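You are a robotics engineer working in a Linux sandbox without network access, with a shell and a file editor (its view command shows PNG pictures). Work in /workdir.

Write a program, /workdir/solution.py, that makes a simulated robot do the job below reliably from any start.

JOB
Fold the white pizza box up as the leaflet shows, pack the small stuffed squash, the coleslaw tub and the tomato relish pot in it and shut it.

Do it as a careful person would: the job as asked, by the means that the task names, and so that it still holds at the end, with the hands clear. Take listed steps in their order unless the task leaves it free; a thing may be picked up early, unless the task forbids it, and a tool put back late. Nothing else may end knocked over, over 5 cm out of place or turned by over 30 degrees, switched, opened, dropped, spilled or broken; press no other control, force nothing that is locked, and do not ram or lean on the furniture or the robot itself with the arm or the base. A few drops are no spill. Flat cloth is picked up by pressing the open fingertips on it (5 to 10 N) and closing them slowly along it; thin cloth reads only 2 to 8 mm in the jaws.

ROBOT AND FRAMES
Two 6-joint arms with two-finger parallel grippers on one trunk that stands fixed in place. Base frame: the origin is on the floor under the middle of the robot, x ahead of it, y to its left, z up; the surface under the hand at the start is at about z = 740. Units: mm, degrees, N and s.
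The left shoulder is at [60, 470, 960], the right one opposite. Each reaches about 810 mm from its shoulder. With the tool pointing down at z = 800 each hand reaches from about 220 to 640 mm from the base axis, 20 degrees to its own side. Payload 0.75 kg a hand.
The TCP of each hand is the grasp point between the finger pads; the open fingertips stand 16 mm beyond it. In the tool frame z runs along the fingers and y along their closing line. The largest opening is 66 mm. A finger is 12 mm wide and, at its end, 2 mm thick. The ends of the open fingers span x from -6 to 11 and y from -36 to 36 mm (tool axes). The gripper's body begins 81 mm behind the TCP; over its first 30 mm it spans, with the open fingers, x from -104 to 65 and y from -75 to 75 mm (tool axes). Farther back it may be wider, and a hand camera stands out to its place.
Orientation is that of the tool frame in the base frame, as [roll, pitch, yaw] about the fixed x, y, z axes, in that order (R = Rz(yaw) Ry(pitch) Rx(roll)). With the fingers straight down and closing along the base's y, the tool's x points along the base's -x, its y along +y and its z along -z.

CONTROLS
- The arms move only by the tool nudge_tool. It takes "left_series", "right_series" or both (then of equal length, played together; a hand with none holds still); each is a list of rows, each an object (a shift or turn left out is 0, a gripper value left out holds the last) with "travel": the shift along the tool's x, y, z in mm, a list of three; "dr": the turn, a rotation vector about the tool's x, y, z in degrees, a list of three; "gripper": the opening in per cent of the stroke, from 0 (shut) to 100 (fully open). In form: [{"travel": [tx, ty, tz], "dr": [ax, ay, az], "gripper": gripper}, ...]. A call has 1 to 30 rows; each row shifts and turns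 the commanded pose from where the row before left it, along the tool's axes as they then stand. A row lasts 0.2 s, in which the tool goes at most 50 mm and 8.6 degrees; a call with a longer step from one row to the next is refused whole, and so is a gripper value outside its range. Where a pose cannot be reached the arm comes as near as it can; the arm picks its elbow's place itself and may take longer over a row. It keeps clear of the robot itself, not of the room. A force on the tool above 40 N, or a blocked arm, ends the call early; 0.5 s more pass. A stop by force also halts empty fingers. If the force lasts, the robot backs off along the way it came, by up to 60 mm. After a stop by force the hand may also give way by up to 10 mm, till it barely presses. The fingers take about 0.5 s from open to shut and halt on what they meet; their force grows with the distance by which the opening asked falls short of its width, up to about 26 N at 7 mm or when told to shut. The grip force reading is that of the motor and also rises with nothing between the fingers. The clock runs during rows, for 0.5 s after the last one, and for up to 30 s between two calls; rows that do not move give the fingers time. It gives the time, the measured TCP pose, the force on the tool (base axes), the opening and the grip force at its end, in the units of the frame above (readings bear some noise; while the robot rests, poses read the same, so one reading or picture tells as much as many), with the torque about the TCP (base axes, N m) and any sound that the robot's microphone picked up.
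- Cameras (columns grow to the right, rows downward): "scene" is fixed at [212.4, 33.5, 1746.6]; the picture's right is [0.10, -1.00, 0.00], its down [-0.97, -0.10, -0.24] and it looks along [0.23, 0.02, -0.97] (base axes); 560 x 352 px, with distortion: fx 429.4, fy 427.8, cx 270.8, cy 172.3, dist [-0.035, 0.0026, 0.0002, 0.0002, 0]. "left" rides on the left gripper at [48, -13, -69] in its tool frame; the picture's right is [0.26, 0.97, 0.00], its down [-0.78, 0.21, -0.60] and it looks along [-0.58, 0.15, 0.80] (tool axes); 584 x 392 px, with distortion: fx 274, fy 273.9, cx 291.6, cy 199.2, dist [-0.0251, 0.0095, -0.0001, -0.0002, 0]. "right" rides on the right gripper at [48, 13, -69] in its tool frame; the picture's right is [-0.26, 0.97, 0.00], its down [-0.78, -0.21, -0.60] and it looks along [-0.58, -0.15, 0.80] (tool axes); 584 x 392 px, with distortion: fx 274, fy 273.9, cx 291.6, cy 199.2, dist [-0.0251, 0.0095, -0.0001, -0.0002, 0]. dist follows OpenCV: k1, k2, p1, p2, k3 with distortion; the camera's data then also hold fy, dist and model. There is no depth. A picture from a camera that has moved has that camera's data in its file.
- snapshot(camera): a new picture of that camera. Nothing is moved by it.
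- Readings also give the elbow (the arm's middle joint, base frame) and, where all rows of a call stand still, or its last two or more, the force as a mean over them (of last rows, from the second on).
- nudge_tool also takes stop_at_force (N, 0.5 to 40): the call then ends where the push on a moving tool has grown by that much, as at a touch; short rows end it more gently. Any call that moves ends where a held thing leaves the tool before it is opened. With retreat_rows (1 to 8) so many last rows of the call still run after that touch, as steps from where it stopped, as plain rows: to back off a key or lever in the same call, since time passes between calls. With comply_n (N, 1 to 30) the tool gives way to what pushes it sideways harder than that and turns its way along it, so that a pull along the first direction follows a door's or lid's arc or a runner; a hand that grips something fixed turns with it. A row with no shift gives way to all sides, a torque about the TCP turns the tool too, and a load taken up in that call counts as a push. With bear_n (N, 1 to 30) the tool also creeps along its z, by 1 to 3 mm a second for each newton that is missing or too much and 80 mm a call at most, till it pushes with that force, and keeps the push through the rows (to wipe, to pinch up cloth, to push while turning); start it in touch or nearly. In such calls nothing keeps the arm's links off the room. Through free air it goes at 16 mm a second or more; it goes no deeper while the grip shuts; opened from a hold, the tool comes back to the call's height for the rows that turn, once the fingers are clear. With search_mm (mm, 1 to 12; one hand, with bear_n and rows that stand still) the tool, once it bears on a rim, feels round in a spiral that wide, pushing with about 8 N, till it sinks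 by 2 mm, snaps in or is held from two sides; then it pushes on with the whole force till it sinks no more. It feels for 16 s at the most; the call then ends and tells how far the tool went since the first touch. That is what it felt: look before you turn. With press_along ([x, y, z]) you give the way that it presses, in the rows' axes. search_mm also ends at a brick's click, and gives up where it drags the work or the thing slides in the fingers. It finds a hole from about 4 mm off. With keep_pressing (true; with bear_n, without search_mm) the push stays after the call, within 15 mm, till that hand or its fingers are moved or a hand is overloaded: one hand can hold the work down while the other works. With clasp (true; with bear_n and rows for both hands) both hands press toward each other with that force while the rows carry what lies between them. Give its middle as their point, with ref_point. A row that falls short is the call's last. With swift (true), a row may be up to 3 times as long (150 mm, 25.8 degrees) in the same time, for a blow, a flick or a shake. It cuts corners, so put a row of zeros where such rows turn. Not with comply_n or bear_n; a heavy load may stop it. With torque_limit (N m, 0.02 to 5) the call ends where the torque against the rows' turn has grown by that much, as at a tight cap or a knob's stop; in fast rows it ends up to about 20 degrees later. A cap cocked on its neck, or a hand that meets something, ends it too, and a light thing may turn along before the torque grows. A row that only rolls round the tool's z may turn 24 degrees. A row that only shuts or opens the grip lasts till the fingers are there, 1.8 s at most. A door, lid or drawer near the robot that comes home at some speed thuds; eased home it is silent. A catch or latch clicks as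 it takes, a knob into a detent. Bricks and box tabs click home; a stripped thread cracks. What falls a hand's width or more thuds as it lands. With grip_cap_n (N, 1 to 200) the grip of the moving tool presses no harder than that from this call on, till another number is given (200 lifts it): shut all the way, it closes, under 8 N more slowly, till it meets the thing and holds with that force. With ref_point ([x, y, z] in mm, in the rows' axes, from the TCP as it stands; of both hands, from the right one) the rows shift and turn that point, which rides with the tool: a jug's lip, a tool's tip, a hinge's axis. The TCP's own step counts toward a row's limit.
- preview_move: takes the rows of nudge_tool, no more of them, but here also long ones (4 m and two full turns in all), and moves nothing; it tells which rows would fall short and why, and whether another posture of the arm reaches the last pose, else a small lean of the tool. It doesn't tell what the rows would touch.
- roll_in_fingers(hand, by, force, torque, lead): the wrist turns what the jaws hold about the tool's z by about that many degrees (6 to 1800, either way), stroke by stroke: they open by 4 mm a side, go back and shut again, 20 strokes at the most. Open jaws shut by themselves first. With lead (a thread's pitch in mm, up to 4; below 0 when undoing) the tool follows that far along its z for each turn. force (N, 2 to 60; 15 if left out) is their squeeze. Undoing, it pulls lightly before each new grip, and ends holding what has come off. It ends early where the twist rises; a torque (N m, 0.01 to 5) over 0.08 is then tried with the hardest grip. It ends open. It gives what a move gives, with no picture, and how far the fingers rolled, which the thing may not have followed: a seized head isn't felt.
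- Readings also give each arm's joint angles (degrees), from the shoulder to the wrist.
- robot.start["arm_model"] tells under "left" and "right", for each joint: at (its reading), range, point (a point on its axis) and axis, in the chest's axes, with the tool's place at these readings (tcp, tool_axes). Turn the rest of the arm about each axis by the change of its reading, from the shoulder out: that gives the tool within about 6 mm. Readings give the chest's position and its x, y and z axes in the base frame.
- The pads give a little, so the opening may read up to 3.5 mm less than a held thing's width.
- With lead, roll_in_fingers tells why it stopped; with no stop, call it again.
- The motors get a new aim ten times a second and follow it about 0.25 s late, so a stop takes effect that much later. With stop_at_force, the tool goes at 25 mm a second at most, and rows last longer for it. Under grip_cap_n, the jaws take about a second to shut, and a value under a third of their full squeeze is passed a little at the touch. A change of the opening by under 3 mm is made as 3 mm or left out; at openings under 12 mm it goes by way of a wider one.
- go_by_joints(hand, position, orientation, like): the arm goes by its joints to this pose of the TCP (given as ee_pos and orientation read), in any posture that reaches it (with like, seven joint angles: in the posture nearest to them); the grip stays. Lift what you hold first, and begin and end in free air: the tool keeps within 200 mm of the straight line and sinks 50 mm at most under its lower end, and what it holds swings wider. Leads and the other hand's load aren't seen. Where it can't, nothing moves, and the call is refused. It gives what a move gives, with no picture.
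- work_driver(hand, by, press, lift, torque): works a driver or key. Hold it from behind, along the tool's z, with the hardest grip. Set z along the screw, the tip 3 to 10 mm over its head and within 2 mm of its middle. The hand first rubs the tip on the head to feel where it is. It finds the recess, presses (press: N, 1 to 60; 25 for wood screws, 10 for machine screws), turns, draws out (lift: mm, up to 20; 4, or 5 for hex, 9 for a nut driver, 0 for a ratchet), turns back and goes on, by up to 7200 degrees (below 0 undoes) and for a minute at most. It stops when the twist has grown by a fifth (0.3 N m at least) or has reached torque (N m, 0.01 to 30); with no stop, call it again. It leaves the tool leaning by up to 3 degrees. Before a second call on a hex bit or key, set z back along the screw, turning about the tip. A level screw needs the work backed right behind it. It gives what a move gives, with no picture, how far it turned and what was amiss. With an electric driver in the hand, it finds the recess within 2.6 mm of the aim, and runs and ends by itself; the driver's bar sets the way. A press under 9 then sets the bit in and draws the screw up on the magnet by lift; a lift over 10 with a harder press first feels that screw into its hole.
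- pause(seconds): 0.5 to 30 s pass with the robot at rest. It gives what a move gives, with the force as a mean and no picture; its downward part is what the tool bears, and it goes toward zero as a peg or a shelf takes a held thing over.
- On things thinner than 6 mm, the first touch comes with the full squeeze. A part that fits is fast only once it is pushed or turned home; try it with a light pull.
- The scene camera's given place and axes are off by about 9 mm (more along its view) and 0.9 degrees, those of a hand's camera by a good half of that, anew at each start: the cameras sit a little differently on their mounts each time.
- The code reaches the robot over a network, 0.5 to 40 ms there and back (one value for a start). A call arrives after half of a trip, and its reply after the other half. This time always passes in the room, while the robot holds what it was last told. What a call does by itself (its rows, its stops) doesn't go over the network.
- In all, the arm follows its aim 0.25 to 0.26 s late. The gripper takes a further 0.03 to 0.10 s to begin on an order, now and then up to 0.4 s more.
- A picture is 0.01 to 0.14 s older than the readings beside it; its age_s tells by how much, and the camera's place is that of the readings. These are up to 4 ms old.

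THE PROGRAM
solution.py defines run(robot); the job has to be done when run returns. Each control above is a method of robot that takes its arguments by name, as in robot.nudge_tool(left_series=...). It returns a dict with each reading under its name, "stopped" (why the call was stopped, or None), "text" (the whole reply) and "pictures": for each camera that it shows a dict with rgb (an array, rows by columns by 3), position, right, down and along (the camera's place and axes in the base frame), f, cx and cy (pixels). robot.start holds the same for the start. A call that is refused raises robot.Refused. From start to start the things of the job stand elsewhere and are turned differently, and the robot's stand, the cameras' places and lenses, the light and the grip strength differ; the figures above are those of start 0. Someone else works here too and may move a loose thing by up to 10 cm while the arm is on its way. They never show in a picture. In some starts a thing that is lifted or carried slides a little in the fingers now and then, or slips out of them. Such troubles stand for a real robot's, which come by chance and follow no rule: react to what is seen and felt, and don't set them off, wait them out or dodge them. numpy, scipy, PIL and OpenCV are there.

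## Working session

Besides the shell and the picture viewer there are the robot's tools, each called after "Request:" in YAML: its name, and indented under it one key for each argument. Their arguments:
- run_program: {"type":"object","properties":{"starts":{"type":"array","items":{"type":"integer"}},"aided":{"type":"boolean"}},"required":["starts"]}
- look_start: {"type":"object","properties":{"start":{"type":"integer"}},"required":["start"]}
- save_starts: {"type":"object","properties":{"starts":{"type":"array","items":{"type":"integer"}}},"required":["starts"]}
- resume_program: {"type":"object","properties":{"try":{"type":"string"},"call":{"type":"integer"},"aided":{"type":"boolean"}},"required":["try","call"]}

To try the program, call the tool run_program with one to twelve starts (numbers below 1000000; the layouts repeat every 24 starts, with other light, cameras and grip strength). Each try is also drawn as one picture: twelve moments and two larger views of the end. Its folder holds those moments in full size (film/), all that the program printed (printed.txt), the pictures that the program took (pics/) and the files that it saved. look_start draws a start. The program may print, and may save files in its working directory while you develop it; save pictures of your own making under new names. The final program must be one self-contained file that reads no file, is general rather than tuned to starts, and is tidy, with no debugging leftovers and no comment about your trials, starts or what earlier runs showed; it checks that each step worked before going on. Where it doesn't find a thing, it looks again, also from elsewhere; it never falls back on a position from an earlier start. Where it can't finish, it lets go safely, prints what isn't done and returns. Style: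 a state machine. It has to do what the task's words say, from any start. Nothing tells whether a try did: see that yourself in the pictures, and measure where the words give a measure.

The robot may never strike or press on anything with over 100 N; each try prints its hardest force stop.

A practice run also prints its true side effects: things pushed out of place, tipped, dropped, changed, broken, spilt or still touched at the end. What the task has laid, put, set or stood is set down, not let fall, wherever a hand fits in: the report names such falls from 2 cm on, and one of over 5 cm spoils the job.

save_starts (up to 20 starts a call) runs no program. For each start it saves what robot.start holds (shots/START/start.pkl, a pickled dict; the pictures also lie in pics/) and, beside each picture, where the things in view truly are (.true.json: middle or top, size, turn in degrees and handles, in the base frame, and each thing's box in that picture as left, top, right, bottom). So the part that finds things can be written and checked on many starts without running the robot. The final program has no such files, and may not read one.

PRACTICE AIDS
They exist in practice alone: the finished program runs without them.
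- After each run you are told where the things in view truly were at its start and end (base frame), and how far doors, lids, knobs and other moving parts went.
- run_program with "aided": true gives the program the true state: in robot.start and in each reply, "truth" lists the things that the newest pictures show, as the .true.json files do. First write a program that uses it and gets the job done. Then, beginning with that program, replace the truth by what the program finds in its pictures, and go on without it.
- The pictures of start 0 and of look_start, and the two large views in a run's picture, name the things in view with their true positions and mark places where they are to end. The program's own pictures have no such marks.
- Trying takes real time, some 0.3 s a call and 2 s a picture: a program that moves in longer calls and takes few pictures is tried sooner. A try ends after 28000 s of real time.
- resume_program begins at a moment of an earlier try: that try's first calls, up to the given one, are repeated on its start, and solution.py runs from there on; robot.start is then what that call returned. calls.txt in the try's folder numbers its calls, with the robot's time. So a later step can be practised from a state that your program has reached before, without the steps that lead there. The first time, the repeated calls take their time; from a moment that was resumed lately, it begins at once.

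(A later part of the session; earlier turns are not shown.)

```bash
cd /workdir; cat src/a_geom.py src/b_arm.py
```

```text
"""Fold the pizza box, pack the food into it and shut it.

The box is followed with a hinged model that is fitted to the edges in the pictures.
The right hand folds, the left hand packs, and both tuck the lid's wings in.
Lengths are in mm, angles in degrees and forces in N.
"""
import collections
import copy
import itertools
from typing import NamedTuple

import cv2
import numpy as np
from scipy.optimize import least_squares
from scipy.spatial.transform import Rotation

X, Y, Z = np.eye(3)
NOWHERE = np.zeros(3)
TABLE = 740.0


class Setback(Exception):
    """A step could not be carried out; it may be tried again."""


# ---------------------------------------------------------------- geometry

def sind(a):
    return np.sin(np.radians(a))


def cosd(a):
    return np.cos(np.radians(a))


def atand(y, x):
    return np.degrees(np.arctan2(y, x))


def vec(*values):
    return np.array(values, float)


def norm(v):
    return np.linalg.norm(v, axis=-1)


def unit(v):
    return np.asarray(v, float) / norm(v)[..., None]


def wrap(a):
    return (a + 180) % 360 - 180


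def turn(rotvec):
    return Rotation.from_rotvec(np.array(rotvec, float), degrees=True).as_matrix()


def rotvec(matrix):
    return Rotation.from_matrix(matrix).as_rotvec(degrees=True)


def about(axis, angle):
    """Rotation about the x, y or z axis (0, 1, 2) by an angle or an array of angles."""
    c, s = cosd(angle), sind(angle)
    i, j = (axis + 1) % 3, (axis + 2) % 3
    matrix = np.zeros(np.shape(c) + (3, 3))
    matrix[..., axis, axis] = 1
    matrix[..., i, i] = matrix[..., j, j] = c
    matrix[..., j, i], matrix[..., i, j] = s, -s
    return matrix


def squared_up(matrix):
    u, _, v = np.linalg.svd(matrix)
    return u @ v


def frame(along, closing):
    """Tool orientation with the fingers along one direction, closing along the other."""
    z = unit(along)
    y = unit(np.asarray(closing, float) - z * (z @ closing))
    return np.column_stack([np.cross(y, z), y, z])


def lean(heading, tilt):
    """Tool orientation with the camera facing a heading and the fingers tilted toward it."""
    ahead = vec(cosd(heading), sind(heading), 0)
    return frame(ahead * sind(tilt) - Z * cosd(tilt), np.cross(Z, ahead))


# ---------------------------------------------------------------- arms

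OPEN = 66.0
UPPER_ARM, FOREARM, HAND_LENGTH, ELBOW_OFFSET = 305.94, 300.0, 200.0, 11.31
SHOULDER = {1: vec(60, -470, 960), -1: vec(60, 470, 960)}
JOINT_LOW = vec(-174, -103, 25, -174, 8, -174)
JOINT_HIGH = vec(174, 69, 176, 174, 125, 174)
BACKLASH = vec(.14, .66, .4, .1, .2, .15)
COMPLIANCE = vec(.8, .17, .3, .6, .25, 1.5)  # degrees per N m


def fingertip(finger, width):
    """End of a finger (+1 or -1 along the tool's y, 0 midway) in the tool frame."""
    return vec(3.1, finger * width / 2, 14.6)


def nominal_mount(side):
    """Place and axes (right, down, along) of a hand's camera in the tool frame."""
    axes = np.array([[-.259 * side, .966, 0], [-.776, -.208 * side, -.596], [-.576, -.154 * side, .803]])
    return vec(48, 13 * side, -69), squared_up(axes.T)


class Way(NamedTuple):
    """A waypoint: where a fingertip is to be, and how the hand stands and pushes there."""
    point: np.ndarray
    axes: np.ndarray
    width: float = OPEN
    finger: int = 0
    push: np.ndarray = NOWHERE
    grip: float = None  # the opening to ask for, where it is less than the width held

    def tcp(self):
        return self.point - self.axes @ fingertip(self.finger, self.width)

    def shifted(self, by):
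        return self._replace(point=self.point + by)

    def placed(self, box):
        """This waypoint of the box's frame in the room."""
        return self._replace(point=box.at(*self.point), axes=box.axes @ self.axes, push=box.axes @ self.push)


def forward(side, q):
    waist = about(2, side * q[0])
    elbow = SHOULDER[side] + UPPER_ARM * (waist @ about(1, q[1] + ELBOW_OFFSET))[:, 2]
    forearm = waist @ about(1, q[1] + q[2])
    axes = forearm @ about(2, side * q[3]) @ about(1, q[4]) @ about(2, side * q[5])
    return elbow + FOREARM * forearm[:, 2] + HAND_LENGTH * axes[:, 2], axes


def inverse(side, tcp, axes):
    """Joint angles for a pose or an array of poses; out of reach, the elbow comes out straight."""
    wrist = tcp - HAND_LENGTH * axes[..., 2] - SHOULDER[side]
    waist = atand(wrist[..., 1], wrist[..., 0])
    c = np.clip((norm(wrist) ** 2 - UPPER_ARM ** 2 - FOREARM ** 2) / (2 * UPPER_ARM * FOREARM), -1, 1)
    bend = np.degrees(np.arccos(c))
    upper = atand(norm(wrist[..., :2]), wrist[..., 2]) - atand(FOREARM * sind(bend), UPPER_ARM + FOREARM * c)
    m = np.swapaxes(about(2, waist) @ about(1, upper + bend), -1, -2) @ axes
    return np.stack([side * waist, upper - ELBOW_OFFSET, bend + ELBOW_OFFSET,
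                     side * atand(m[..., 1, 2], m[..., 0, 2]),
                     np.degrees(np.arccos(np.clip(m[..., 2, 2], -1, 1))),
                     side * atand(m[..., 2, 1], -m[..., 2, 0])], -1)


def sag(side, q, push):
    """How far the joints must be driven on for the fingertips to push with this force."""
    tcp = forward(side, q)[0]
    levers = np.array([forward(side, q + step)[0] - tcp for step in np.eye(6) * .01])
    return COMPLIANCE * (levers @ push) / 1000 / np.radians(.01)


class Aim(NamedTuple):
    """What a hand has been told."""
    joints: np.ndarray
    sent: tuple
    width: float
    grip: float
    play: np.ndarray = np.zeros(6)
    sag: np.ndarray = np.zeros(6)
    push: np.ndarray = NOWHERE


class Hand:
    """One arm: its readings, its calibration and the rows that take it along waypoints."""

    def __init__(self, name, reading):
        self.name = name
        self.side = 1 if name == "right" else -1
        self.camera = nominal_mount(self.side)
        self.offsets, self.shift = np.zeros(6), NOWHERE
        self.rise, self.twist = 0, np.eye(3)  # what the last picture or touch adds to the calibration
        self.read(reading)
        self.restart()

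    def read(self, reading):
        self.reading = (vec(*reading[self.name + "_ee_pos"]),
                        Rotation.from_euler("xyz", reading[self.name + "_orientation"], degrees=True).as_matrix())
        self.opening = reading[self.name + "_opening"]
        self.force = vec(*reading[self.name + "_contact_force"])
        self.joints = inverse(self.side, *self.reading)

    def restart(self):
        """After a stop the robot takes the measured pose as its command."""
        self.aim = Aim(self.joints, self.reading, self.opening, self.opening)
        self.bias, self.bias_gain = np.zeros(6), np.ones(6)

    def pose(self, joints=None):
        tcp, axes = forward(self.side, (self.joints if joints is None else joints) + self.offsets)
        return tcp + self.shift + self.rise * Z, self.twist @ axes

    def solve(self, tcp, axes):
        return inverse(self.side, tcp - self.shift - self.rise * Z, self.twist.T @ axes) - self.offsets

    def spare(self, tcps, axes):
        """About how many mm the joints have to spare along a row of poses, or along each of many rows."""
        q = self.solve(tcps, axes)
        spare = (np.minimum(q - JOINT_LOW, JOINT_HIGH - q) * [3, 6, 1.7, 2, 2, 2]).min((-2, -1))
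        return spare - 500 * (np.abs(np.diff(q, axis=-2)).max((-2, -1), initial=0) > 150)

    def tip(self, finger=0):
        tcp, axes = self.pose()
        return tcp + axes @ fingertip(finger, self.opening)

    def here(self):
        """The present aim as a waypoint."""
        tcp, axes = self.pose(self.aim.joints)
        return Way(tcp + axes @ fingertip(0, self.aim.width), axes, self.aim.width,
                   grip=self.aim.grip if self.aim.grip < self.aim.width - 3 else None)

    def calibrate(self, sightings, box, known):
        """Fit the joints' offsets to pairs of joint readings and fits of a box that lay still. Returns that box.

        Unless its place is known, it is taken to lie where the readings put it on average.
        """
        relative = [(fit.box.local(fit.view.pivot), fit.box.axes.T @ fit.view.axes @ self.camera[1].T, 1 / max(fit.blur, 1.5))
                    for _, fit in sightings]
        read = np.mean([forward(self.side, joints)[0] for joints, _ in sightings], 0)

        def misfit(x):
            there, poses = box.moved(x[9:11], x[11]), [forward(self.side, joints + x[:6]) for joints, _ in sightings]
            errors = [weight * np.append(there.at(*tcp) - pose[0] - x[6:9], 3 * rotvec(there.axes @ axes @ pose[1].T))
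                      for (tcp, axes, weight), pose in zip(relative, poses)]
            away = np.mean([tcp for tcp, _ in poses], 0) + x[6:9] - read
            return np.concatenate([*errors, x[:6] / [1.5, 3, 3, 3, 3, 4], x[6:9] / 20, x[9:] * [1, 1, 4] if known else away[:2]])

        result = least_squares(misfit, np.zeros(12), loss="soft_l1", f_scale=1.5)
        if np.sqrt(np.mean(result.fun[:6 * len(sightings)] ** 2)) > 2.5:
            raise Setback(f"the {self.name} camera's pictures disagree")
        self.offsets, self.shift = result.x[:6], result.x[6:9]
        self.rise, self.twist = 0, np.eye(3)
        return box.moved(result.x[9:11], result.x[11])

    def learn_bias(self):
        """At rest in free air, what the joints fall short by is added to later commands."""
        if norm(self.force) < 9:
            taken_up = np.abs(self.aim.play) > .95 * BACKLASH
            self.bias = self.bias + taken_up * self.bias_gain * (self.aim.joints - self.joints)
            self.bias_gain = np.where(taken_up, .6, self.bias_gain)

    def settle(self, push):
        """Take the pose that the hand has got to as its aim, and what it was told beyond that as this push."""
        self.aim = self.aim._replace(joints=self.joints, push=push, sag=sag(self.side, self.joints, push))
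        self.bias = inverse(self.side, *self.aim.sent) - self.joints - self.aim.play - self.aim.sag

    def rows(self, ways, step, swing):
        """Rows for the waypoints, each with the aim that holds after it."""
        aim, due, rows = self.aim, self.aim.grip, []
        for way in ways:
            start, (tcp, axes) = aim, self.pose(aim.joints)
            spin, point = rotvec(axes.T @ way.axes), tcp + axes @ fingertip(way.finger, aim.width)
            loaded = np.any(way.push) or np.any(aim.push)
            count = max(norm(way.tcp() - tcp) / step, norm(spin) / swing, norm(way.push - aim.push) / 7,
                        abs(way.width - aim.width) / (11 if loaded else OPEN), 1)
            count = int(np.ceil(count - 1e-6))
            for u in np.arange(1, count + 1) / count:
                target = Way(point + u * (way.point - point), axes @ turn(spin * u),
                             start.width + u * (way.width - start.width), way.finger,
                             (1 - u) * start.push + u * way.push)
                row, aim = self._row(aim, target)
                aim = self._with_grip(row, aim, due if way.grip is None else way.grip, 3)
                due = target.width if way.grip is None else way.grip
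                rows.append((row, aim))
        row = {"travel": [0, 0, 0]}
        aim = self._with_grip(row, aim, due, 2)
        return rows + [(row, aim)] * ("gripper" in row)

    def _row(self, aim, way):
        """One row, with the joints' play and sag under the push added to the command."""
        q = self.solve(way.tcp(), way.axes)
        beyond = np.maximum(JOINT_LOW - q, q - JOINT_HIGH)
        if np.any((beyond > 0) & (beyond > np.maximum(JOINT_LOW - aim.joints, aim.joints - JOINT_HIGH) + .2)):
            raise Setback(f"the {self.name} arm does not reach there")
        give = sag(self.side, q, way.push) if np.any(way.push) else np.zeros(6)
        play = np.clip(aim.play + 1.5 * (q - aim.joints), -BACKLASH, BACKLASH)
        play = np.clip(play + 1.5 * (give - aim.sag), -BACKLASH, BACKLASH)
        tcp, axes = forward(self.side, q + give + play + self.bias)
        sent_tcp, sent_axes = aim.sent
        travel, spin = sent_axes.T @ (tcp - sent_tcp), rotvec(sent_axes.T @ axes)
        excess = max(1, norm(spin) / 8.5, norm(travel) / 49)
        travel, spin = travel / excess, spin / excess
        sent = sent_tcp + sent_axes @ travel, sent_axes @ turn(spin)
        return {"travel": travel.tolist(), "dr": spin.tolist()}, Aim(q, sent, way.width, aim.grip, play, give, way.push)

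    @staticmethod
    def _with_grip(row, aim, opening, least):
        opening = OPEN if opening > OPEN - 3.5 else max(opening, 0)
        if abs(opening - aim.grip) < least:
            return aim
        row["gripper"] = float(100 * opening / OPEN)
        return aim._replace(grip=opening)


class Body:
    """Both hands and the robot's calls."""

    def __init__(self, robot):
        self.robot = robot
        self.left, self.right = Hand("left", robot.start), Hand("right", robot.start)
        self.hands = {-1: self.left, 1: self.right}
        self.heard = ""

    def _take(self, reply):
        for hand in self.hands.values():
            hand.read(reply)
        self.heard += "".join(line for line in reply["text"].splitlines() if line.startswith("heard"))

    def wait(self, seconds):
        self._take(self.robot.pause(seconds=seconds))

    def picture(self, camera):
        return self.robot.snapshot(camera=camera)["pictures"][camera]

    def go(self, paths, step=35, swing=8, free=False, **options):
        """Take each hand along its waypoints; tells whether the move ran to its end."""
        series = {hand: hand.rows(ways, step, swing) for hand, ways in paths.items()}
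        length = max(map(len, series.values()))
        for rows in series.values():
            rows += [({"travel": [0, 0, 0]}, rows[-1][1])] * (length - len(rows))
        for first in range(0, length, 30):
            parts = {hand: rows[first:first + 30] for hand, rows in series.items()}
            reply = self.robot.nudge_tool(**{hand.name + "_series": [row for row, _ in rows]
                                             for hand, rows in parts.items()}, **options)
            self._take(reply)
            for hand, rows in parts.items():
                hand.aim = rows[-1][1]
            fell_short = "out of reach" in reply["text"]
            if reply["stopped"] or fell_short:
                for hand in parts:
                    hand.restart()
                if fell_short:
                    raise Setback("a move fell short")
                return False
        if free:
            for hand in series:
                hand.learn_bias()
        return True

    def move(self, hand, ways, **options):
        return self.go({hand: ways}, **options)

    def bear(self, hand, ways, each=3, **options):
        """Waypoints under load, a few to a call, with the robot keeping up the downward push."""
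        for first in range(0, len(ways), each):
            part = ways[first:first + each]
            press = -part[-1].push[2]
            keep = {"bear_n": float(press - 4), "press_along": (-part[len(part) // 2].axes[2]).tolist()}
            if not self.move(hand, part, swing=6, **(keep if press >= 18 and hand.aim.push[2] < -12 else {}), **options):
                return False
        return True

    def glide(self, hand, ways, **options):
        """A move through free air, which nothing should stop."""
        if not self.move(hand, ways, free=True, **options):
            raise Setback(f"the {hand.name} hand met something")

    def home_in(self, hand, ways, within=1.5):
        """Glide along the waypoints and take out what the hand then stands beside the last one."""
        self.glide(hand, ways)
        for _ in range(2):
            if norm((hand.pose()[0] - ways[-1].tcp()) * [1, 1, .5]) > within and norm(hand.force) < 9:
                hand.bias = hand.bias + .8 * (hand.aim.joints - hand.joints)
                self.move(hand, ways[-1:])

    def route(self, hand, way, height):
        """Waypoints up to a height above the table, over by the joints, and down to the waypoint."""
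        start = hand.here()
        ends = [w.shifted(Z * max(0, TABLE + height - w.point[2])) for w in (start, way)]
        first, last = (np.clip(hand.solve(w.tcp(), w.axes), JOINT_LOW + 1, JOINT_HIGH - 1) for w in ends)
        ways = []
        for u in np.linspace(0, 1, int(np.abs(last - first).max() / 20) + 2):
            tcp, axes = hand.pose(first + u * (last - first))
            point = tcp + axes @ fingertip(0, 0)
            point[2] = max(point[2], min(ends[0].point[2], ends[1].point[2]) - 5)
            ways.append(start._replace(point=point, axes=axes))
        return ways + [way]

    def travel(self, hand, way, height=80):
        if norm(hand.tip(way.finger) - way.point) > 60:
            hand.rise, hand.twist = 0, np.eye(3)
        self.glide(hand, self.route(hand, way, height) + [way], step=45)

    def park(self, hands, height):
        """Draw hands back in front of their shoulders, clear of the work and of the scene camera's view."""
        spots = {hand: Way(vec(330, -540 * hand.side, 990), lean(0, 0)) for hand in hands}
        paths = {hand: self.route(hand, way, height) for hand, way in spots.items() if norm(hand.tip() - way.point) > 40}
        if paths and not self.go(paths, step=45, free=True):
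            raise Setback("a hand met something")

    def let_go(self):
        """Open the hands that are down at the work and draw them up out of it."""
        for hand in self.hands.values():
            way = hand.here()._replace(grip=None)
            if way.point[2] < TABLE + 230:
                opened = way._replace(width=min(OPEN, hand.opening + 25))
                back = opened.shifted(-30 * way.axes[:, 2])
                try:
                    self.move(hand, [opened, opened, back, back.shifted(Z * 70), back.shifted(Z * 70)._replace(width=OPEN)], step=20)
                except (Setback, self.robot.Refused):
                    hand.restart()
```

```bash
cd /workdir; cat src/c_card.py src/d_see.py
```

```text
# ---------------------------------------------------------------- the box

CARD = 2.8
SIDE_X, WALL_Y, EAR_Y, WALL = 101.5, 86.6, 83.3, 49.0
LID_X, LID_LENGTH = 97.3, 163.1
(BASE, NEAR_SIDE, FAR_SIDE, NEAR_FRONT_EAR, FAR_FRONT_EAR, NEAR_BACK_EAR, FAR_BACK_EAR,
 FRONT, TOP, INNER, BACK, LID, NEAR_WING, FAR_WING, FLAP) = range(15)
SIDES = {-1: NEAR_SIDE, 1: FAR_SIDE}
WINGS = {-1: NEAR_WING, 1: FAR_WING}
EARS = {(-1, 1): NEAR_FRONT_EAR, (1, 1): FAR_FRONT_EAR, (-1, -1): NEAR_BACK_EAR, (1, -1): FAR_BACK_EAR}


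class Panel(NamedTuple):
    """A panel of the flat blank: x points away from the robot and y to the front wall."""
    parent: int
    crease: np.ndarray
    out: np.ndarray
    outline: np.ndarray


def blank():
    def panel(parent, crease, out, outline, sx=1):
        flip = vec(sx, 1, 1)
        return Panel(parent, vec(*crease, CARD / 2) * flip, out * flip, (np.array(outline) * flip[:2])[::sx])

    def strip(near, near_y, far, far_y):
        return [(near, near_y), (far, far_y), (-far, far_y), (-near, near_y)]

    def pair(parent, crease, out, outline):
        return [panel(parent[sx] if isinstance(parent, dict) else parent, crease, out, outline, sx)
                for sx in (-1, 1)]

    return [
        panel(BASE, (0, 0), X, strip(SIDE_X, -WALL_Y, SIDE_X, WALL_Y)),
        *pair(BASE, (SIDE_X, 0), X, [(SIDE_X, -EAR_Y), (150.1, -EAR_Y), (150.1, EAR_Y), (SIDE_X, EAR_Y)]),
        *pair(SIDES, (126, EAR_Y), Y, [(104.4, EAR_Y), (148.2, EAR_Y), (148.2, 122), (138.2, 142.4), (104.4, 142.4)]),
        *pair(SIDES, (126, -EAR_Y), -Y,
              [(104.4, -140.1), (138.3, -140.1), (148.2, -120), (148.2, -EAR_Y), (104.4, -EAR_Y)]),
        panel(BASE, (0, WALL_Y), Y, strip(SIDE_X, WALL_Y, SIDE_X, 135.6)),
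        panel(FRONT, (0, 135.6), Y, strip(98.5, 135.6, 98.1, 142.4)),
        panel(TOP, (0, 142.4), Y, strip(98.1, 142.4, 95.7, 188.6)),
        panel(BASE, (0, -WALL_Y), -Y, strip(SIDE_X, -135.6, SIDE_X, -WALL_Y)),
        panel(BACK, (0, -135.6), -Y, strip(LID_X, -298.7, LID_X, -135.6)),
        *pair(LID, (LID_X, -232), X, [(LID_X, -292), (137.5, -276), (137.5, -186.5), (128.5, -169.5), (121, -158),
                                      (113, -149.5), (105, -144.5), (LID_X, -142.6)]),
        panel(LID, (0, -298.7), -Y, strip(80.4, -339.2, 92, -298.7))]


PANELS = blank()
TABS = [np.array([(39, 188.6), (73, 188.6), (73, 191.5), (39, 191.5)])[::sx] * (sx, 1) for sx in (-1, 1)]
SLOTS = [np.array([(38, 77), (38, 81.5), (74, 81.5), (74, 77)])[::sx] * (sx, 1) for sx in (-1, 1)]


def carried_by():
    """Which panels (rows) each crease (columns) carries."""
    table = np.eye(len(PANELS))
    for index, panel in enumerate(PANELS):
        table[index] = np.maximum(table[index], table[panel.parent])
    table[:, BASE] = 0
    return table


CARRIED = carried_by()


class Box(NamedTuple):
    """Where the box lies, how far each crease is bent, and how well that is known."""
    centre: np.ndarray
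    yaw: float
    angles: np.ndarray = np.zeros(len(PANELS))
    doubts: np.ndarray = np.full(len(PANELS), .7)

    @property
    def axes(self):
        return about(2, self.yaw)

    def at(self, *point):
        return self.centre + self.axes @ vec(*point)

    def local(self, point):
        return (point - self.centre) @ self.axes

    def bent(self, panel, angle, doubt):
        angles, doubts = self.angles.copy(), self.doubts.copy()
        angles[panel], doubts[panel] = angle, doubt
        return self._replace(angles=angles, doubts=doubts)

    def moved(self, shift, spin=0, pivot=None):
        pivot = self.centre if pivot is None else vec(*pivot[:2], TABLE)
        centre = pivot + about(2, spin) @ (self.centre - pivot) + vec(*shift[:2], 0)
        return self._replace(centre=centre, yaw=self.yaw + spin)

    def frames(self):
        """Origin and axes that take each panel from the flat blank to where it is."""
        bends = turn(np.cross([panel.out for panel in PANELS], Z) * self.angles[:, None])
        origins, axes = [self.centre], [self.axes]
        for panel, bend in zip(PANELS[1:], bends[1:]):
            origins.append(origins[panel.parent] + axes[panel.parent] @ (panel.crease - bend @ panel.crease))
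            axes.append(axes[panel.parent] @ bend)
        return np.array(origins), np.array(axes)


class Sheet:
    """The card as convex plates, with points along their edges and across their faces."""

    PLANES = 10

    def __init__(self):
        plates = list(enumerate(panel.outline for panel in PANELS)) + [(INNER, tab) for tab in TABS]
        self.owner = np.array([index for index, _ in plates])
        planes, marks, spots = [], [], []
        for index, outline in plates:
            sides = []
            for a, b in self._sides(outline):
                crease = self._crease(index, a, b)
                out = np.cross(unit(b - a), Z)
                sides.append((*out, out @ a, crease is None))
                for point in self._along(a, b):
                    marks.append((index, BASE, *point, *unit(b - a)))
                    if crease != index:
                        marks.append((index, crease or BASE, *(point + CARD * Z), *unit(b - a)))
            planes.append(([(*Z, CARD, 0), (*-Z, 0, 0)] + sides * 2)[:self.PLANES])
            middle = outline.mean(0)
            spots += [(index, *(middle + share * (corner - middle)), CARD / 2)
                      for corner in outline for share in (.4, .8) if np.ptp(outline, axis=0).min() > 20]
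        self.first_slot = len(marks)
        marks += [(BASE, BASE, *(point + CARD * Z), *unit(b - a))
                  for slot in SLOTS for a, b in self._sides(slot) for point in self._along(a, b)]
        planes, marks, spots = np.array(planes), np.array(marks), np.array(spots)
        self.normals, self.offsets, self.cut = planes[..., :3], planes[..., 3], planes[..., 4] > 0
        self.panel, self.valley = marks[:, 0].astype(int), marks[:, 1].astype(int)
        self.points, self.tangents = marks[:, 2:5], marks[:, 5:]
        self.spot_panel, self.spots = spots[:, 0].astype(int), spots[:, 1:]

    @staticmethod
    def _sides(outline):
        corners = np.column_stack([outline, np.zeros(len(outline))])
        return zip(corners, np.roll(corners, -1, 0))

    @staticmethod
    def _along(a, b):
        count = int(round(norm(b - a) / 8))
        return [a + (b - a) * (k + .5) / count for k in range(count)]

    @staticmethod
    def _crease(index, a, b):
        """The panel whose crease runs along this side, if any."""
        for other, panel in enumerate(PANELS):
            if other != BASE and index in (other, panel.parent):
                if max(abs((end - panel.crease) @ panel.out) for end in (a, b)) < .1:
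                    return other
        return None

    def shades(self, frames, eye, rays):
        """How far each ray goes until it meets card, and about how dark the card looks there."""
        origins, axes = frames[0][self.owner], frames[1][self.owner]
        normals = np.einsum("kij,kmj->kmi", axes, self.normals)
        room = self.offsets - np.einsum("kmi,ki->km", normals, eye - origins)
        rate = np.einsum("kmi,ni->mkn", normals.astype("f4"), rays.astype("f4"), optimize=True) + np.float32(1e-9)
        reach = room.T[..., None].astype("f4") / rate
        entries = np.where(rate < 0, reach, np.float32(-1))
        entry = entries.max(0)
        entry[(entry > np.where(rate > 0, reach, np.float32(1e9)).min(0)) | (entry < 0)] = 1e9
        plate, each = entry.argmin(0), np.arange(len(rays))
        plane = entries[:, plate, each].argmax(0)
        upward = normals[plate, np.minimum(plane, 1), 2]
        return entry[plate, each], np.where(self.cut[plate, plane], 1.3, np.minimum(.55 * (1 - upward), .75))


SHEET = Sheet()


# ---------------------------------------------------------------- seeing the box

class View:
    """A picture freed of distortion, with its camera's place in the room."""

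    DIRECTIONS = 16

    def __init__(self, picture, eye, axes, pivot):
        self.eye, self.axes, self.pivot = eye, axes, pivot
        self.focal, self.middle = vec(picture["f"], picture["fy"]), vec(picture["cx"], picture["cy"])
        lens = np.array([[picture["f"], 0, picture["cx"]], [0, picture["fy"], picture["cy"]], [0, 0, 1]])
        self.rgb = cv2.undistort(np.asarray(picture["rgb"], np.uint8), lens, vec(*picture["dist"]))
        self.size = vec(*self.rgb.shape[1::-1])
        smooth = cv2.GaussianBlur(self.rgb.astype("f4"), (0, 0), .8)
        red, green, blue = cv2.split(smooth * (200 / np.percentile(smooth.reshape(-1, 3)[::7], 97, axis=0)).astype("f4"))
        self.green = (green - red) / (green + red + 20) / .08
        shade = -np.log(blue + 15) / .3
        self.channels = shade, self.green, np.maximum(self.green, -.3) + .6 * shade
        self.dark = np.maximum(red, green) < 66
        solid = cv2.morphologyEx(self.dark.astype("u1"), cv2.MORPH_OPEN, np.ones((8, 8), "u1"))
        self.hidden = cv2.dilate(solid, np.ones((9, 9), "u1")).astype("f4")
        self.hidden[:3] = self.hidden[-3:] = self.hidden[:, :3] = self.hidden[:, -3:] = 1
        self._votes = {}

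    def pixels(self, points):
        seen = (points - self.eye) @ self.axes
        return seen[..., :2] / np.maximum(seen[..., 2:], 1) * self.focal + self.middle

    def rays(self, pixels):
        flat = (pixels - self.middle) / self.focal
        return unit(np.concatenate([flat, np.ones_like(flat[..., :1])], -1)) @ self.axes.T

    def on_level(self, pixels, height):
        rays = self.rays(pixels)
        return self.eye + rays * (height - self.eye[2]) / np.minimum(rays[..., 2:], -1e-3)

    def nudged(self, rise, tilt):
        """The same picture with the camera raised, and tilted about its pivot."""
        other, spin = copy.copy(self), turn([*tilt, 0])
        other.pivot = self.pivot + rise * Z
        other.eye, other.axes = other.pivot + spin @ (self.eye - self.pivot), spin @ self.axes
        return other

    def carried(self, seen, known):
        """The same picture with the camera moved so that the box, as it was seen, lies where it is known to."""
        other = copy.copy(self)
        other.eye, other.pivot = known.at(*seen.local(self.eye)), known.at(*seen.local(self.pivot))
        other.axes = known.axes @ seen.axes.T @ self.axes
        return other

    @staticmethod
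    def sample(image, pixels):
        pixels = pixels.astype("f4")
        return cv2.remap(image, pixels[..., 0], pixels[..., 1], cv2.INTER_LINEAR, borderMode=cv2.BORDER_REPLICATE)

    def votes(self, slack):
        """Half-size maps of how well an edge of each kind and direction, or a face, fits within some pixels."""
        if slack not in self._votes:
            disc = cv2.getStructuringElement(cv2.MORPH_ELLIPSE, (slack | 1, slack | 1))
            clear, maps = 1 - self.hidden[::2, ::2], []
            for channel in self.channels:
                dx, dy = (cv2.Sobel(cv2.pyrDown(channel), cv2.CV_32F, *d, scale=.25) for d in ((1, 0), (0, 1)))
                for angle in np.arange(self.DIRECTIONS) * 360 / self.DIRECTIONS:
                    c, s = float(cosd(angle)), float(sind(angle))
                    step = np.clip(2.2 * (c * dx + s * dy - 1.4 * np.abs(c * dy - s * dx)) - .2, 0, 1) * clear
                    maps.append((cv2.blur(cv2.dilate(step, disc), (3, 3)) - .35) * clear)
            maps.append(-cv2.erode((self.green[::2, ::2] > .6) * clear, disc))
            self._votes[slack] = np.array(maps, "f4")
        return self._votes[slack]


class Edges:
    """The edges of the box that a view should show, each with the way its picture gets greener or darker."""

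    def __init__(self, view, box):
        self.frames = origins, axes = box.frames()
        inward = np.array([panel.out for panel in PANELS]) * np.tan(np.radians(np.clip(box.angles, 0, 130) / 2))[:, None]
        flat = SHEET.points - CARD / 2 * inward[SHEET.valley]
        points = origins[SHEET.panel] + np.einsum("nij,nj->ni", axes[SHEET.panel], flat)
        pixels = view.pixels(points)
        index = np.flatnonzero(np.all((pixels > -40) & (pixels < view.size + 40), 1)
                               & ((points - view.eye) @ view.axes[:, 2] > 40))
        points, pixels = points[index], pixels[index]
        along = view.pixels(points + np.einsum("nij,nj->ni", axes[SHEET.panel[index]], SHEET.tangents[index])) - pixels
        normals = unit(along[:, ::-1] * [1, -1] + 1e-9)
        distance = norm(points - view.eye)
        aside = normals * np.maximum(.7 * view.focal[0] / distance, .6)[:, None]
        reach, shade = SHEET.shades(self.frames, view.eye, view.rays(np.concatenate([pixels + aside, pixels - aside])))
        reach, shade = reach.reshape(2, -1), shade.reshape(2, -1)
        rim = reach.max(0) > 1e8
        step = np.where(rim, np.sign(reach[0] - reach[1]), shade[0] - shade[1])
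        slot = index >= SHEET.first_slot
        step[slot] = -1
        keep = (np.abs(reach.min(0) - distance) < 5) & (np.abs(step) > .15) & ~(slot & rim)
        bright = np.where(step > 0, shade[1], shade[0]) < .1
        self.points, self.panel, self.channel = points[keep], SHEET.panel[index][keep], (rim * (1 + bright))[keep]
        self.normals = (normals * np.sign(step)[:, None])[keep]
        self.weights = (np.minimum(norm(along), 1) * np.where(rim, 1, np.minimum(.8 * np.abs(step), .6)))[keep]

    def measure(self, view, window):
        """How far each edge lies from its place along its normal, how clear it is, and whether it is in sight."""
        pixels = view.pixels(self.points)
        steps = np.arange(-window - 2, window + 2.1, .5)
        line = pixels[:, None] + steps[:, None] * self.normals[:, None]
        along = self.normals[:, None, ::-1] * [1.5, -1.5]
        profile = np.choose(self.channel[:, None], [sum(view.sample(channel, line + k * along) for k in (-1, 0, 1)) / 3
                                                    for channel in view.channels])
        clear = view.sample(view.hidden, line)[:, 3:-3] < .5
        rise, steps = (profile[:, 6:] - profile[:, :-6]) * clear, steps[3:-3]
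        before, peak, after = rise[:, :-2], rise[:, 1:-1], rise[:, 2:]
        worth = (peak >= before) * (peak > after) * (before != 0) * (after != 0) * np.clip(2.5 * peak - .3, 0, 1)
        each, best = np.arange(len(pixels)), np.argmax(worth * np.exp(-(steps[1:-1] / window) ** 2), 1)
        a, b, c = before[each, best], peak[each, best], after[each, best]
        offsets = steps[1:-1][best] + .25 * np.clip((a - c) / np.minimum(a - 2 * b + c, -1e-6), -1, 1)
        return offsets, worth[each, best], clear[:, len(steps) // 2]

    def slopes(self, view, pivot):
        """Pixels along the normals for each mm or degree of the box's place, the camera's error and the creases."""
        seen = (self.points - view.eye) @ view.axes
        scaled = self.normals * view.focal / seen[:, 2:]
        pull = np.column_stack([scaled, -(scaled * seen[:, :2]).sum(1) / seen[:, 2]]) @ view.axes.T
        origins, axes = self.frames
        creases = origins + np.einsum("kij,kj->ki", axes, [panel.crease for panel in PANELS])
        hinges = np.einsum("kij,kj->ki", axes, np.cross([panel.out for panel in PANELS], Z))
        bends = (np.cross(self.points[:, None] - creases, pull[:, None]) * hinges).sum(2) * CARRIED[self.panel]
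        turns = np.column_stack([np.cross(self.points - pivot, pull)[:, 2],
                                 -np.cross(self.points - view.pivot, pull)[:, :2], bends])
        return np.column_stack([pull * [1, 1, -1], np.radians(turns)])


class Fit(NamedTuple):
    """The box and the corrected view that explain a picture."""
    box: Box
    view: View
    score: float
    share: float  # of the edges in sight, those that were found
    blur: float  # how unsure the box's place is under the view's pivot
    found: np.ndarray  # for each panel, the found and the missed edges
    missed: np.ndarray

    def good(self):
        return self.share > .62 and self.score > 12


def refine(view, expected, start, doubt, windows=(7, 5, 3, 2.5, 2)):
    """Draw the box onto the edges near it. doubt: of its place and yaw, and of the camera's height and tilt."""
    place, yaw, rise, tilt = doubt
    spread = np.concatenate([[place, place, rise, yaw, tilt, tilt], expected.doubts])
    pivot = vec(*view.pivot[:2], TABLE)
    change = np.concatenate([(start.at(*expected.local(pivot)) - pivot)[:2], [0, start.yaw - expected.yaw, 0, 0],
                             start.angles - expected.angles])

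    def state():
        box = expected.moved(change[:2], change[3], pivot)._replace(angles=expected.angles + change[6:])
        return box, view.nudged(change[2], change[4:6])

    for window in windows:
        box, seen = state()
        edges = Edges(seen, box)
        if len(edges.points) < 5:
            return Fit(box, seen, -np.inf, 0, np.inf, *np.zeros((2, len(PANELS))))
        offsets, worth, in_sight = edges.measure(seen, window)
        slopes, step = edges.slopes(seen, pivot + vec(*change[:2], 0)), np.zeros(len(change))
        for scale in (.7 * window, .45 * window, .3 * window):
            weights = edges.weights * worth / (1 + ((offsets - slopes @ step) / scale) ** 2) ** 2 / .8 ** 2
            normal = slopes.T @ (slopes * weights[:, None]) + np.diag(spread ** -2.)
            step = np.linalg.solve(normal, slopes.T @ (weights * offsets) - change / spread ** 2)
        change = change + step
    box, seen = state()
    left = np.sqrt(np.diag(np.linalg.inv(normal)))
    hits = worth / (1 + ((offsets - slopes @ step) / 1.3) ** 4)
    found, missed = (np.bincount(edges.panel, edges.weights * in_sight * w, len(PANELS)) for w in (hits, 1 - hits))
    score = found.sum() - .5 * missed.sum() - np.log1p((change / spread) ** 2 / 2).sum()
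    return Fit(box._replace(doubts=left[6:]), seen, score, found.sum() / (found.sum() + missed.sum() + 1),
               norm(left[:2]), found, missed)


def search(view, box, reach, spin, pitch):
    """The best place for a box of this shape within some mm and degrees, tried pitch mm apart, and its score."""
    edges = Edges(view, box)
    spots = edges.frames[0][SHEET.spot_panel] + np.einsum("nij,nj->ni", edges.frames[1][SHEET.spot_panel], SHEET.spots)
    if len(edges.points) < 5:
        return -np.inf, box
    pivot = np.average(edges.points, 0, edges.weights)
    votes = view.votes(int(np.clip(pitch * view.focal[0] / norm(pivot - view.eye) * .8, 2, 15)))
    heading = np.round(atand(*edges.normals.T[::-1]) * View.DIRECTIONS / 360).astype(int) % View.DIRECTIONS
    layers = np.concatenate([heading + View.DIRECTIONS * edges.channel, np.full(len(spots), len(votes) - 1)])
    weights = np.concatenate([edges.weights, np.ones(len(spots))]).astype("f4")
    points = np.concatenate([edges.points, spots])
    steps = pitch * np.arange(-int(reach / pitch), int(reach / pitch) + 1)
    shifts = np.array([(x, y, 0) for x in steps for y in steps if np.hypot(x, y) <= reach + pitch / 2])
    moves, results = (shifts @ view.axes).astype("f4")[:, None], []
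    for angle in pitch / 2 * np.arange(-int(2 * spin / pitch), int(2 * spin / pitch) + 1):
        seen = ((pivot + (points - pivot) @ about(2, angle).T - view.eye) @ view.axes).astype("f4")
        depth = np.maximum(seen[:, 2] + moves[..., 2], 1)
        column, row = (np.clip((seen[:, k] + moves[..., k]) / depth * float(view.focal[k] / 2) + float(view.middle[k] / 2 + .5),
                               0, votes.shape[2 - k] - 1).astype("i4") for k in (0, 1))
        scores = votes[layers, row, column] @ weights
        results.append((scores.max(), box.moved(shifts[scores.argmax()], angle, pivot)))
    return max(results, key=lambda result: result[0])


def locate(view, expected, doubt):
    """Find the box in a view: a search over its place and its least known creases, then a fine fit."""
    place, yaw = doubt[:2]
    unsure = [panel for panel in np.argsort(-expected.doubts) if expected.doubts[panel] > 3]

    def bendings(box, panel, pitch):
        reach = int(2.2 * expected.doubts[panel] / pitch)
        angles = expected.angles[panel] + pitch * np.arange(-reach, reach + 1)
        return [box.bent(panel, angle, expected.doubts[panel]) for angle in angles if angle > -pitch]

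    def ranked(results):
        return [box for _, box in sorted(results, key=lambda result: -result[0])]

    pitch = float(np.clip(place / 2.5, 3, 10))
    shapes = bendings(expected, unsure[0], 10) if unsure else [expected]
    turns = 12 * np.arange(-int(yaw / 6), int(yaw / 6) + 1)
    starts = ranked(search(view, shape.moved(NOWHERE, angle), 2.5 * place, min(2.5 * yaw, 7 if len(turns) > 1 else 15), pitch)
                    for shape in shapes for angle in turns)
    fits = []
    for box in starts[:3]:
        if pitch > 5:
            box = search(view, box, pitch, pitch / 2, 3)[1]
        for panel in sorted(unsure):
            box = ranked(search(view, shape, 0, 0, 4) for shape in bendings(box, panel, 5))[0]
        fits.append(refine(view, expected, box, doubt))
    return max(fits, key=lambda fit: fit.score)


def camera_mount(side, picture):
    """Where a hand's camera sits in the tool frame, from the outlines of the open fingers against the card."""
    eye, axes = nominal_mount(side)
    view, marks = View(picture, eye, axes, NOWHERE), []
    for s in (-1, 1):
        inner, outer, end = vec(-1.8, s * 33, 14.6), vec(8, s * 35.1, 14.6), vec(8, s * 33, 14.6)
        for corner, run, out in ((inner, vec(-.365, s * .101, -1), -X), (outer, vec(.201, s * .434, -1), X)):
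            marks += [(corner + t * run, run, out) for t in np.linspace(3, 35, 9)]
        marks += [(inner + t * (end - inner), X, Z) for t in np.linspace(.2, .7, 5)]
    points, runs, outs = np.swapaxes(marks, 0, 1)
    bright = cv2.GaussianBlur(view.rgb[..., 1].astype("f4"), (0, 0), .7)

    def project(error):
        view.eye, view.axes = eye + error[:3], axes @ turn(error[3:])
        return view.pixels(points)

    error = np.zeros(6)
    for window, scale in ((45, 10), (30, 5), (15, 3), (8, 1.5), (4, .5), (3, .3)):
        pixels = project(error)
        normals = unit((view.pixels(points + .1 * runs) - pixels)[:, ::-1] * [1, -1])
        normals *= np.sign(((view.pixels(points + .1 * outs) - pixels) * normals).sum(1))[:, None]
        steps = np.arange(-window - 2, window + 2.1, .25)
        profile = view.sample(bright, pixels[:, None] + steps[:, None] * normals[:, None])
        rise = (profile[:, 12:-4] - profile[:, 4:-12]) * (profile[:, :-16] < .55 * profile[:, 16:])
        found, clear = pixels + steps[8:-8][rise.argmax(1)][:, None] * normals, rise.max(1) > 15
        error = least_squares(lambda e: np.concatenate([((project(e) - found) * normals).sum(1) * clear, e[:3] * .1, e[3:] * 2]),
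                              error, loss="cauchy", f_scale=scale).x
    agreed = np.mean(clear & (norm(project(error) - found) < 1.2))
    return agreed, (view.eye, view.axes)
```

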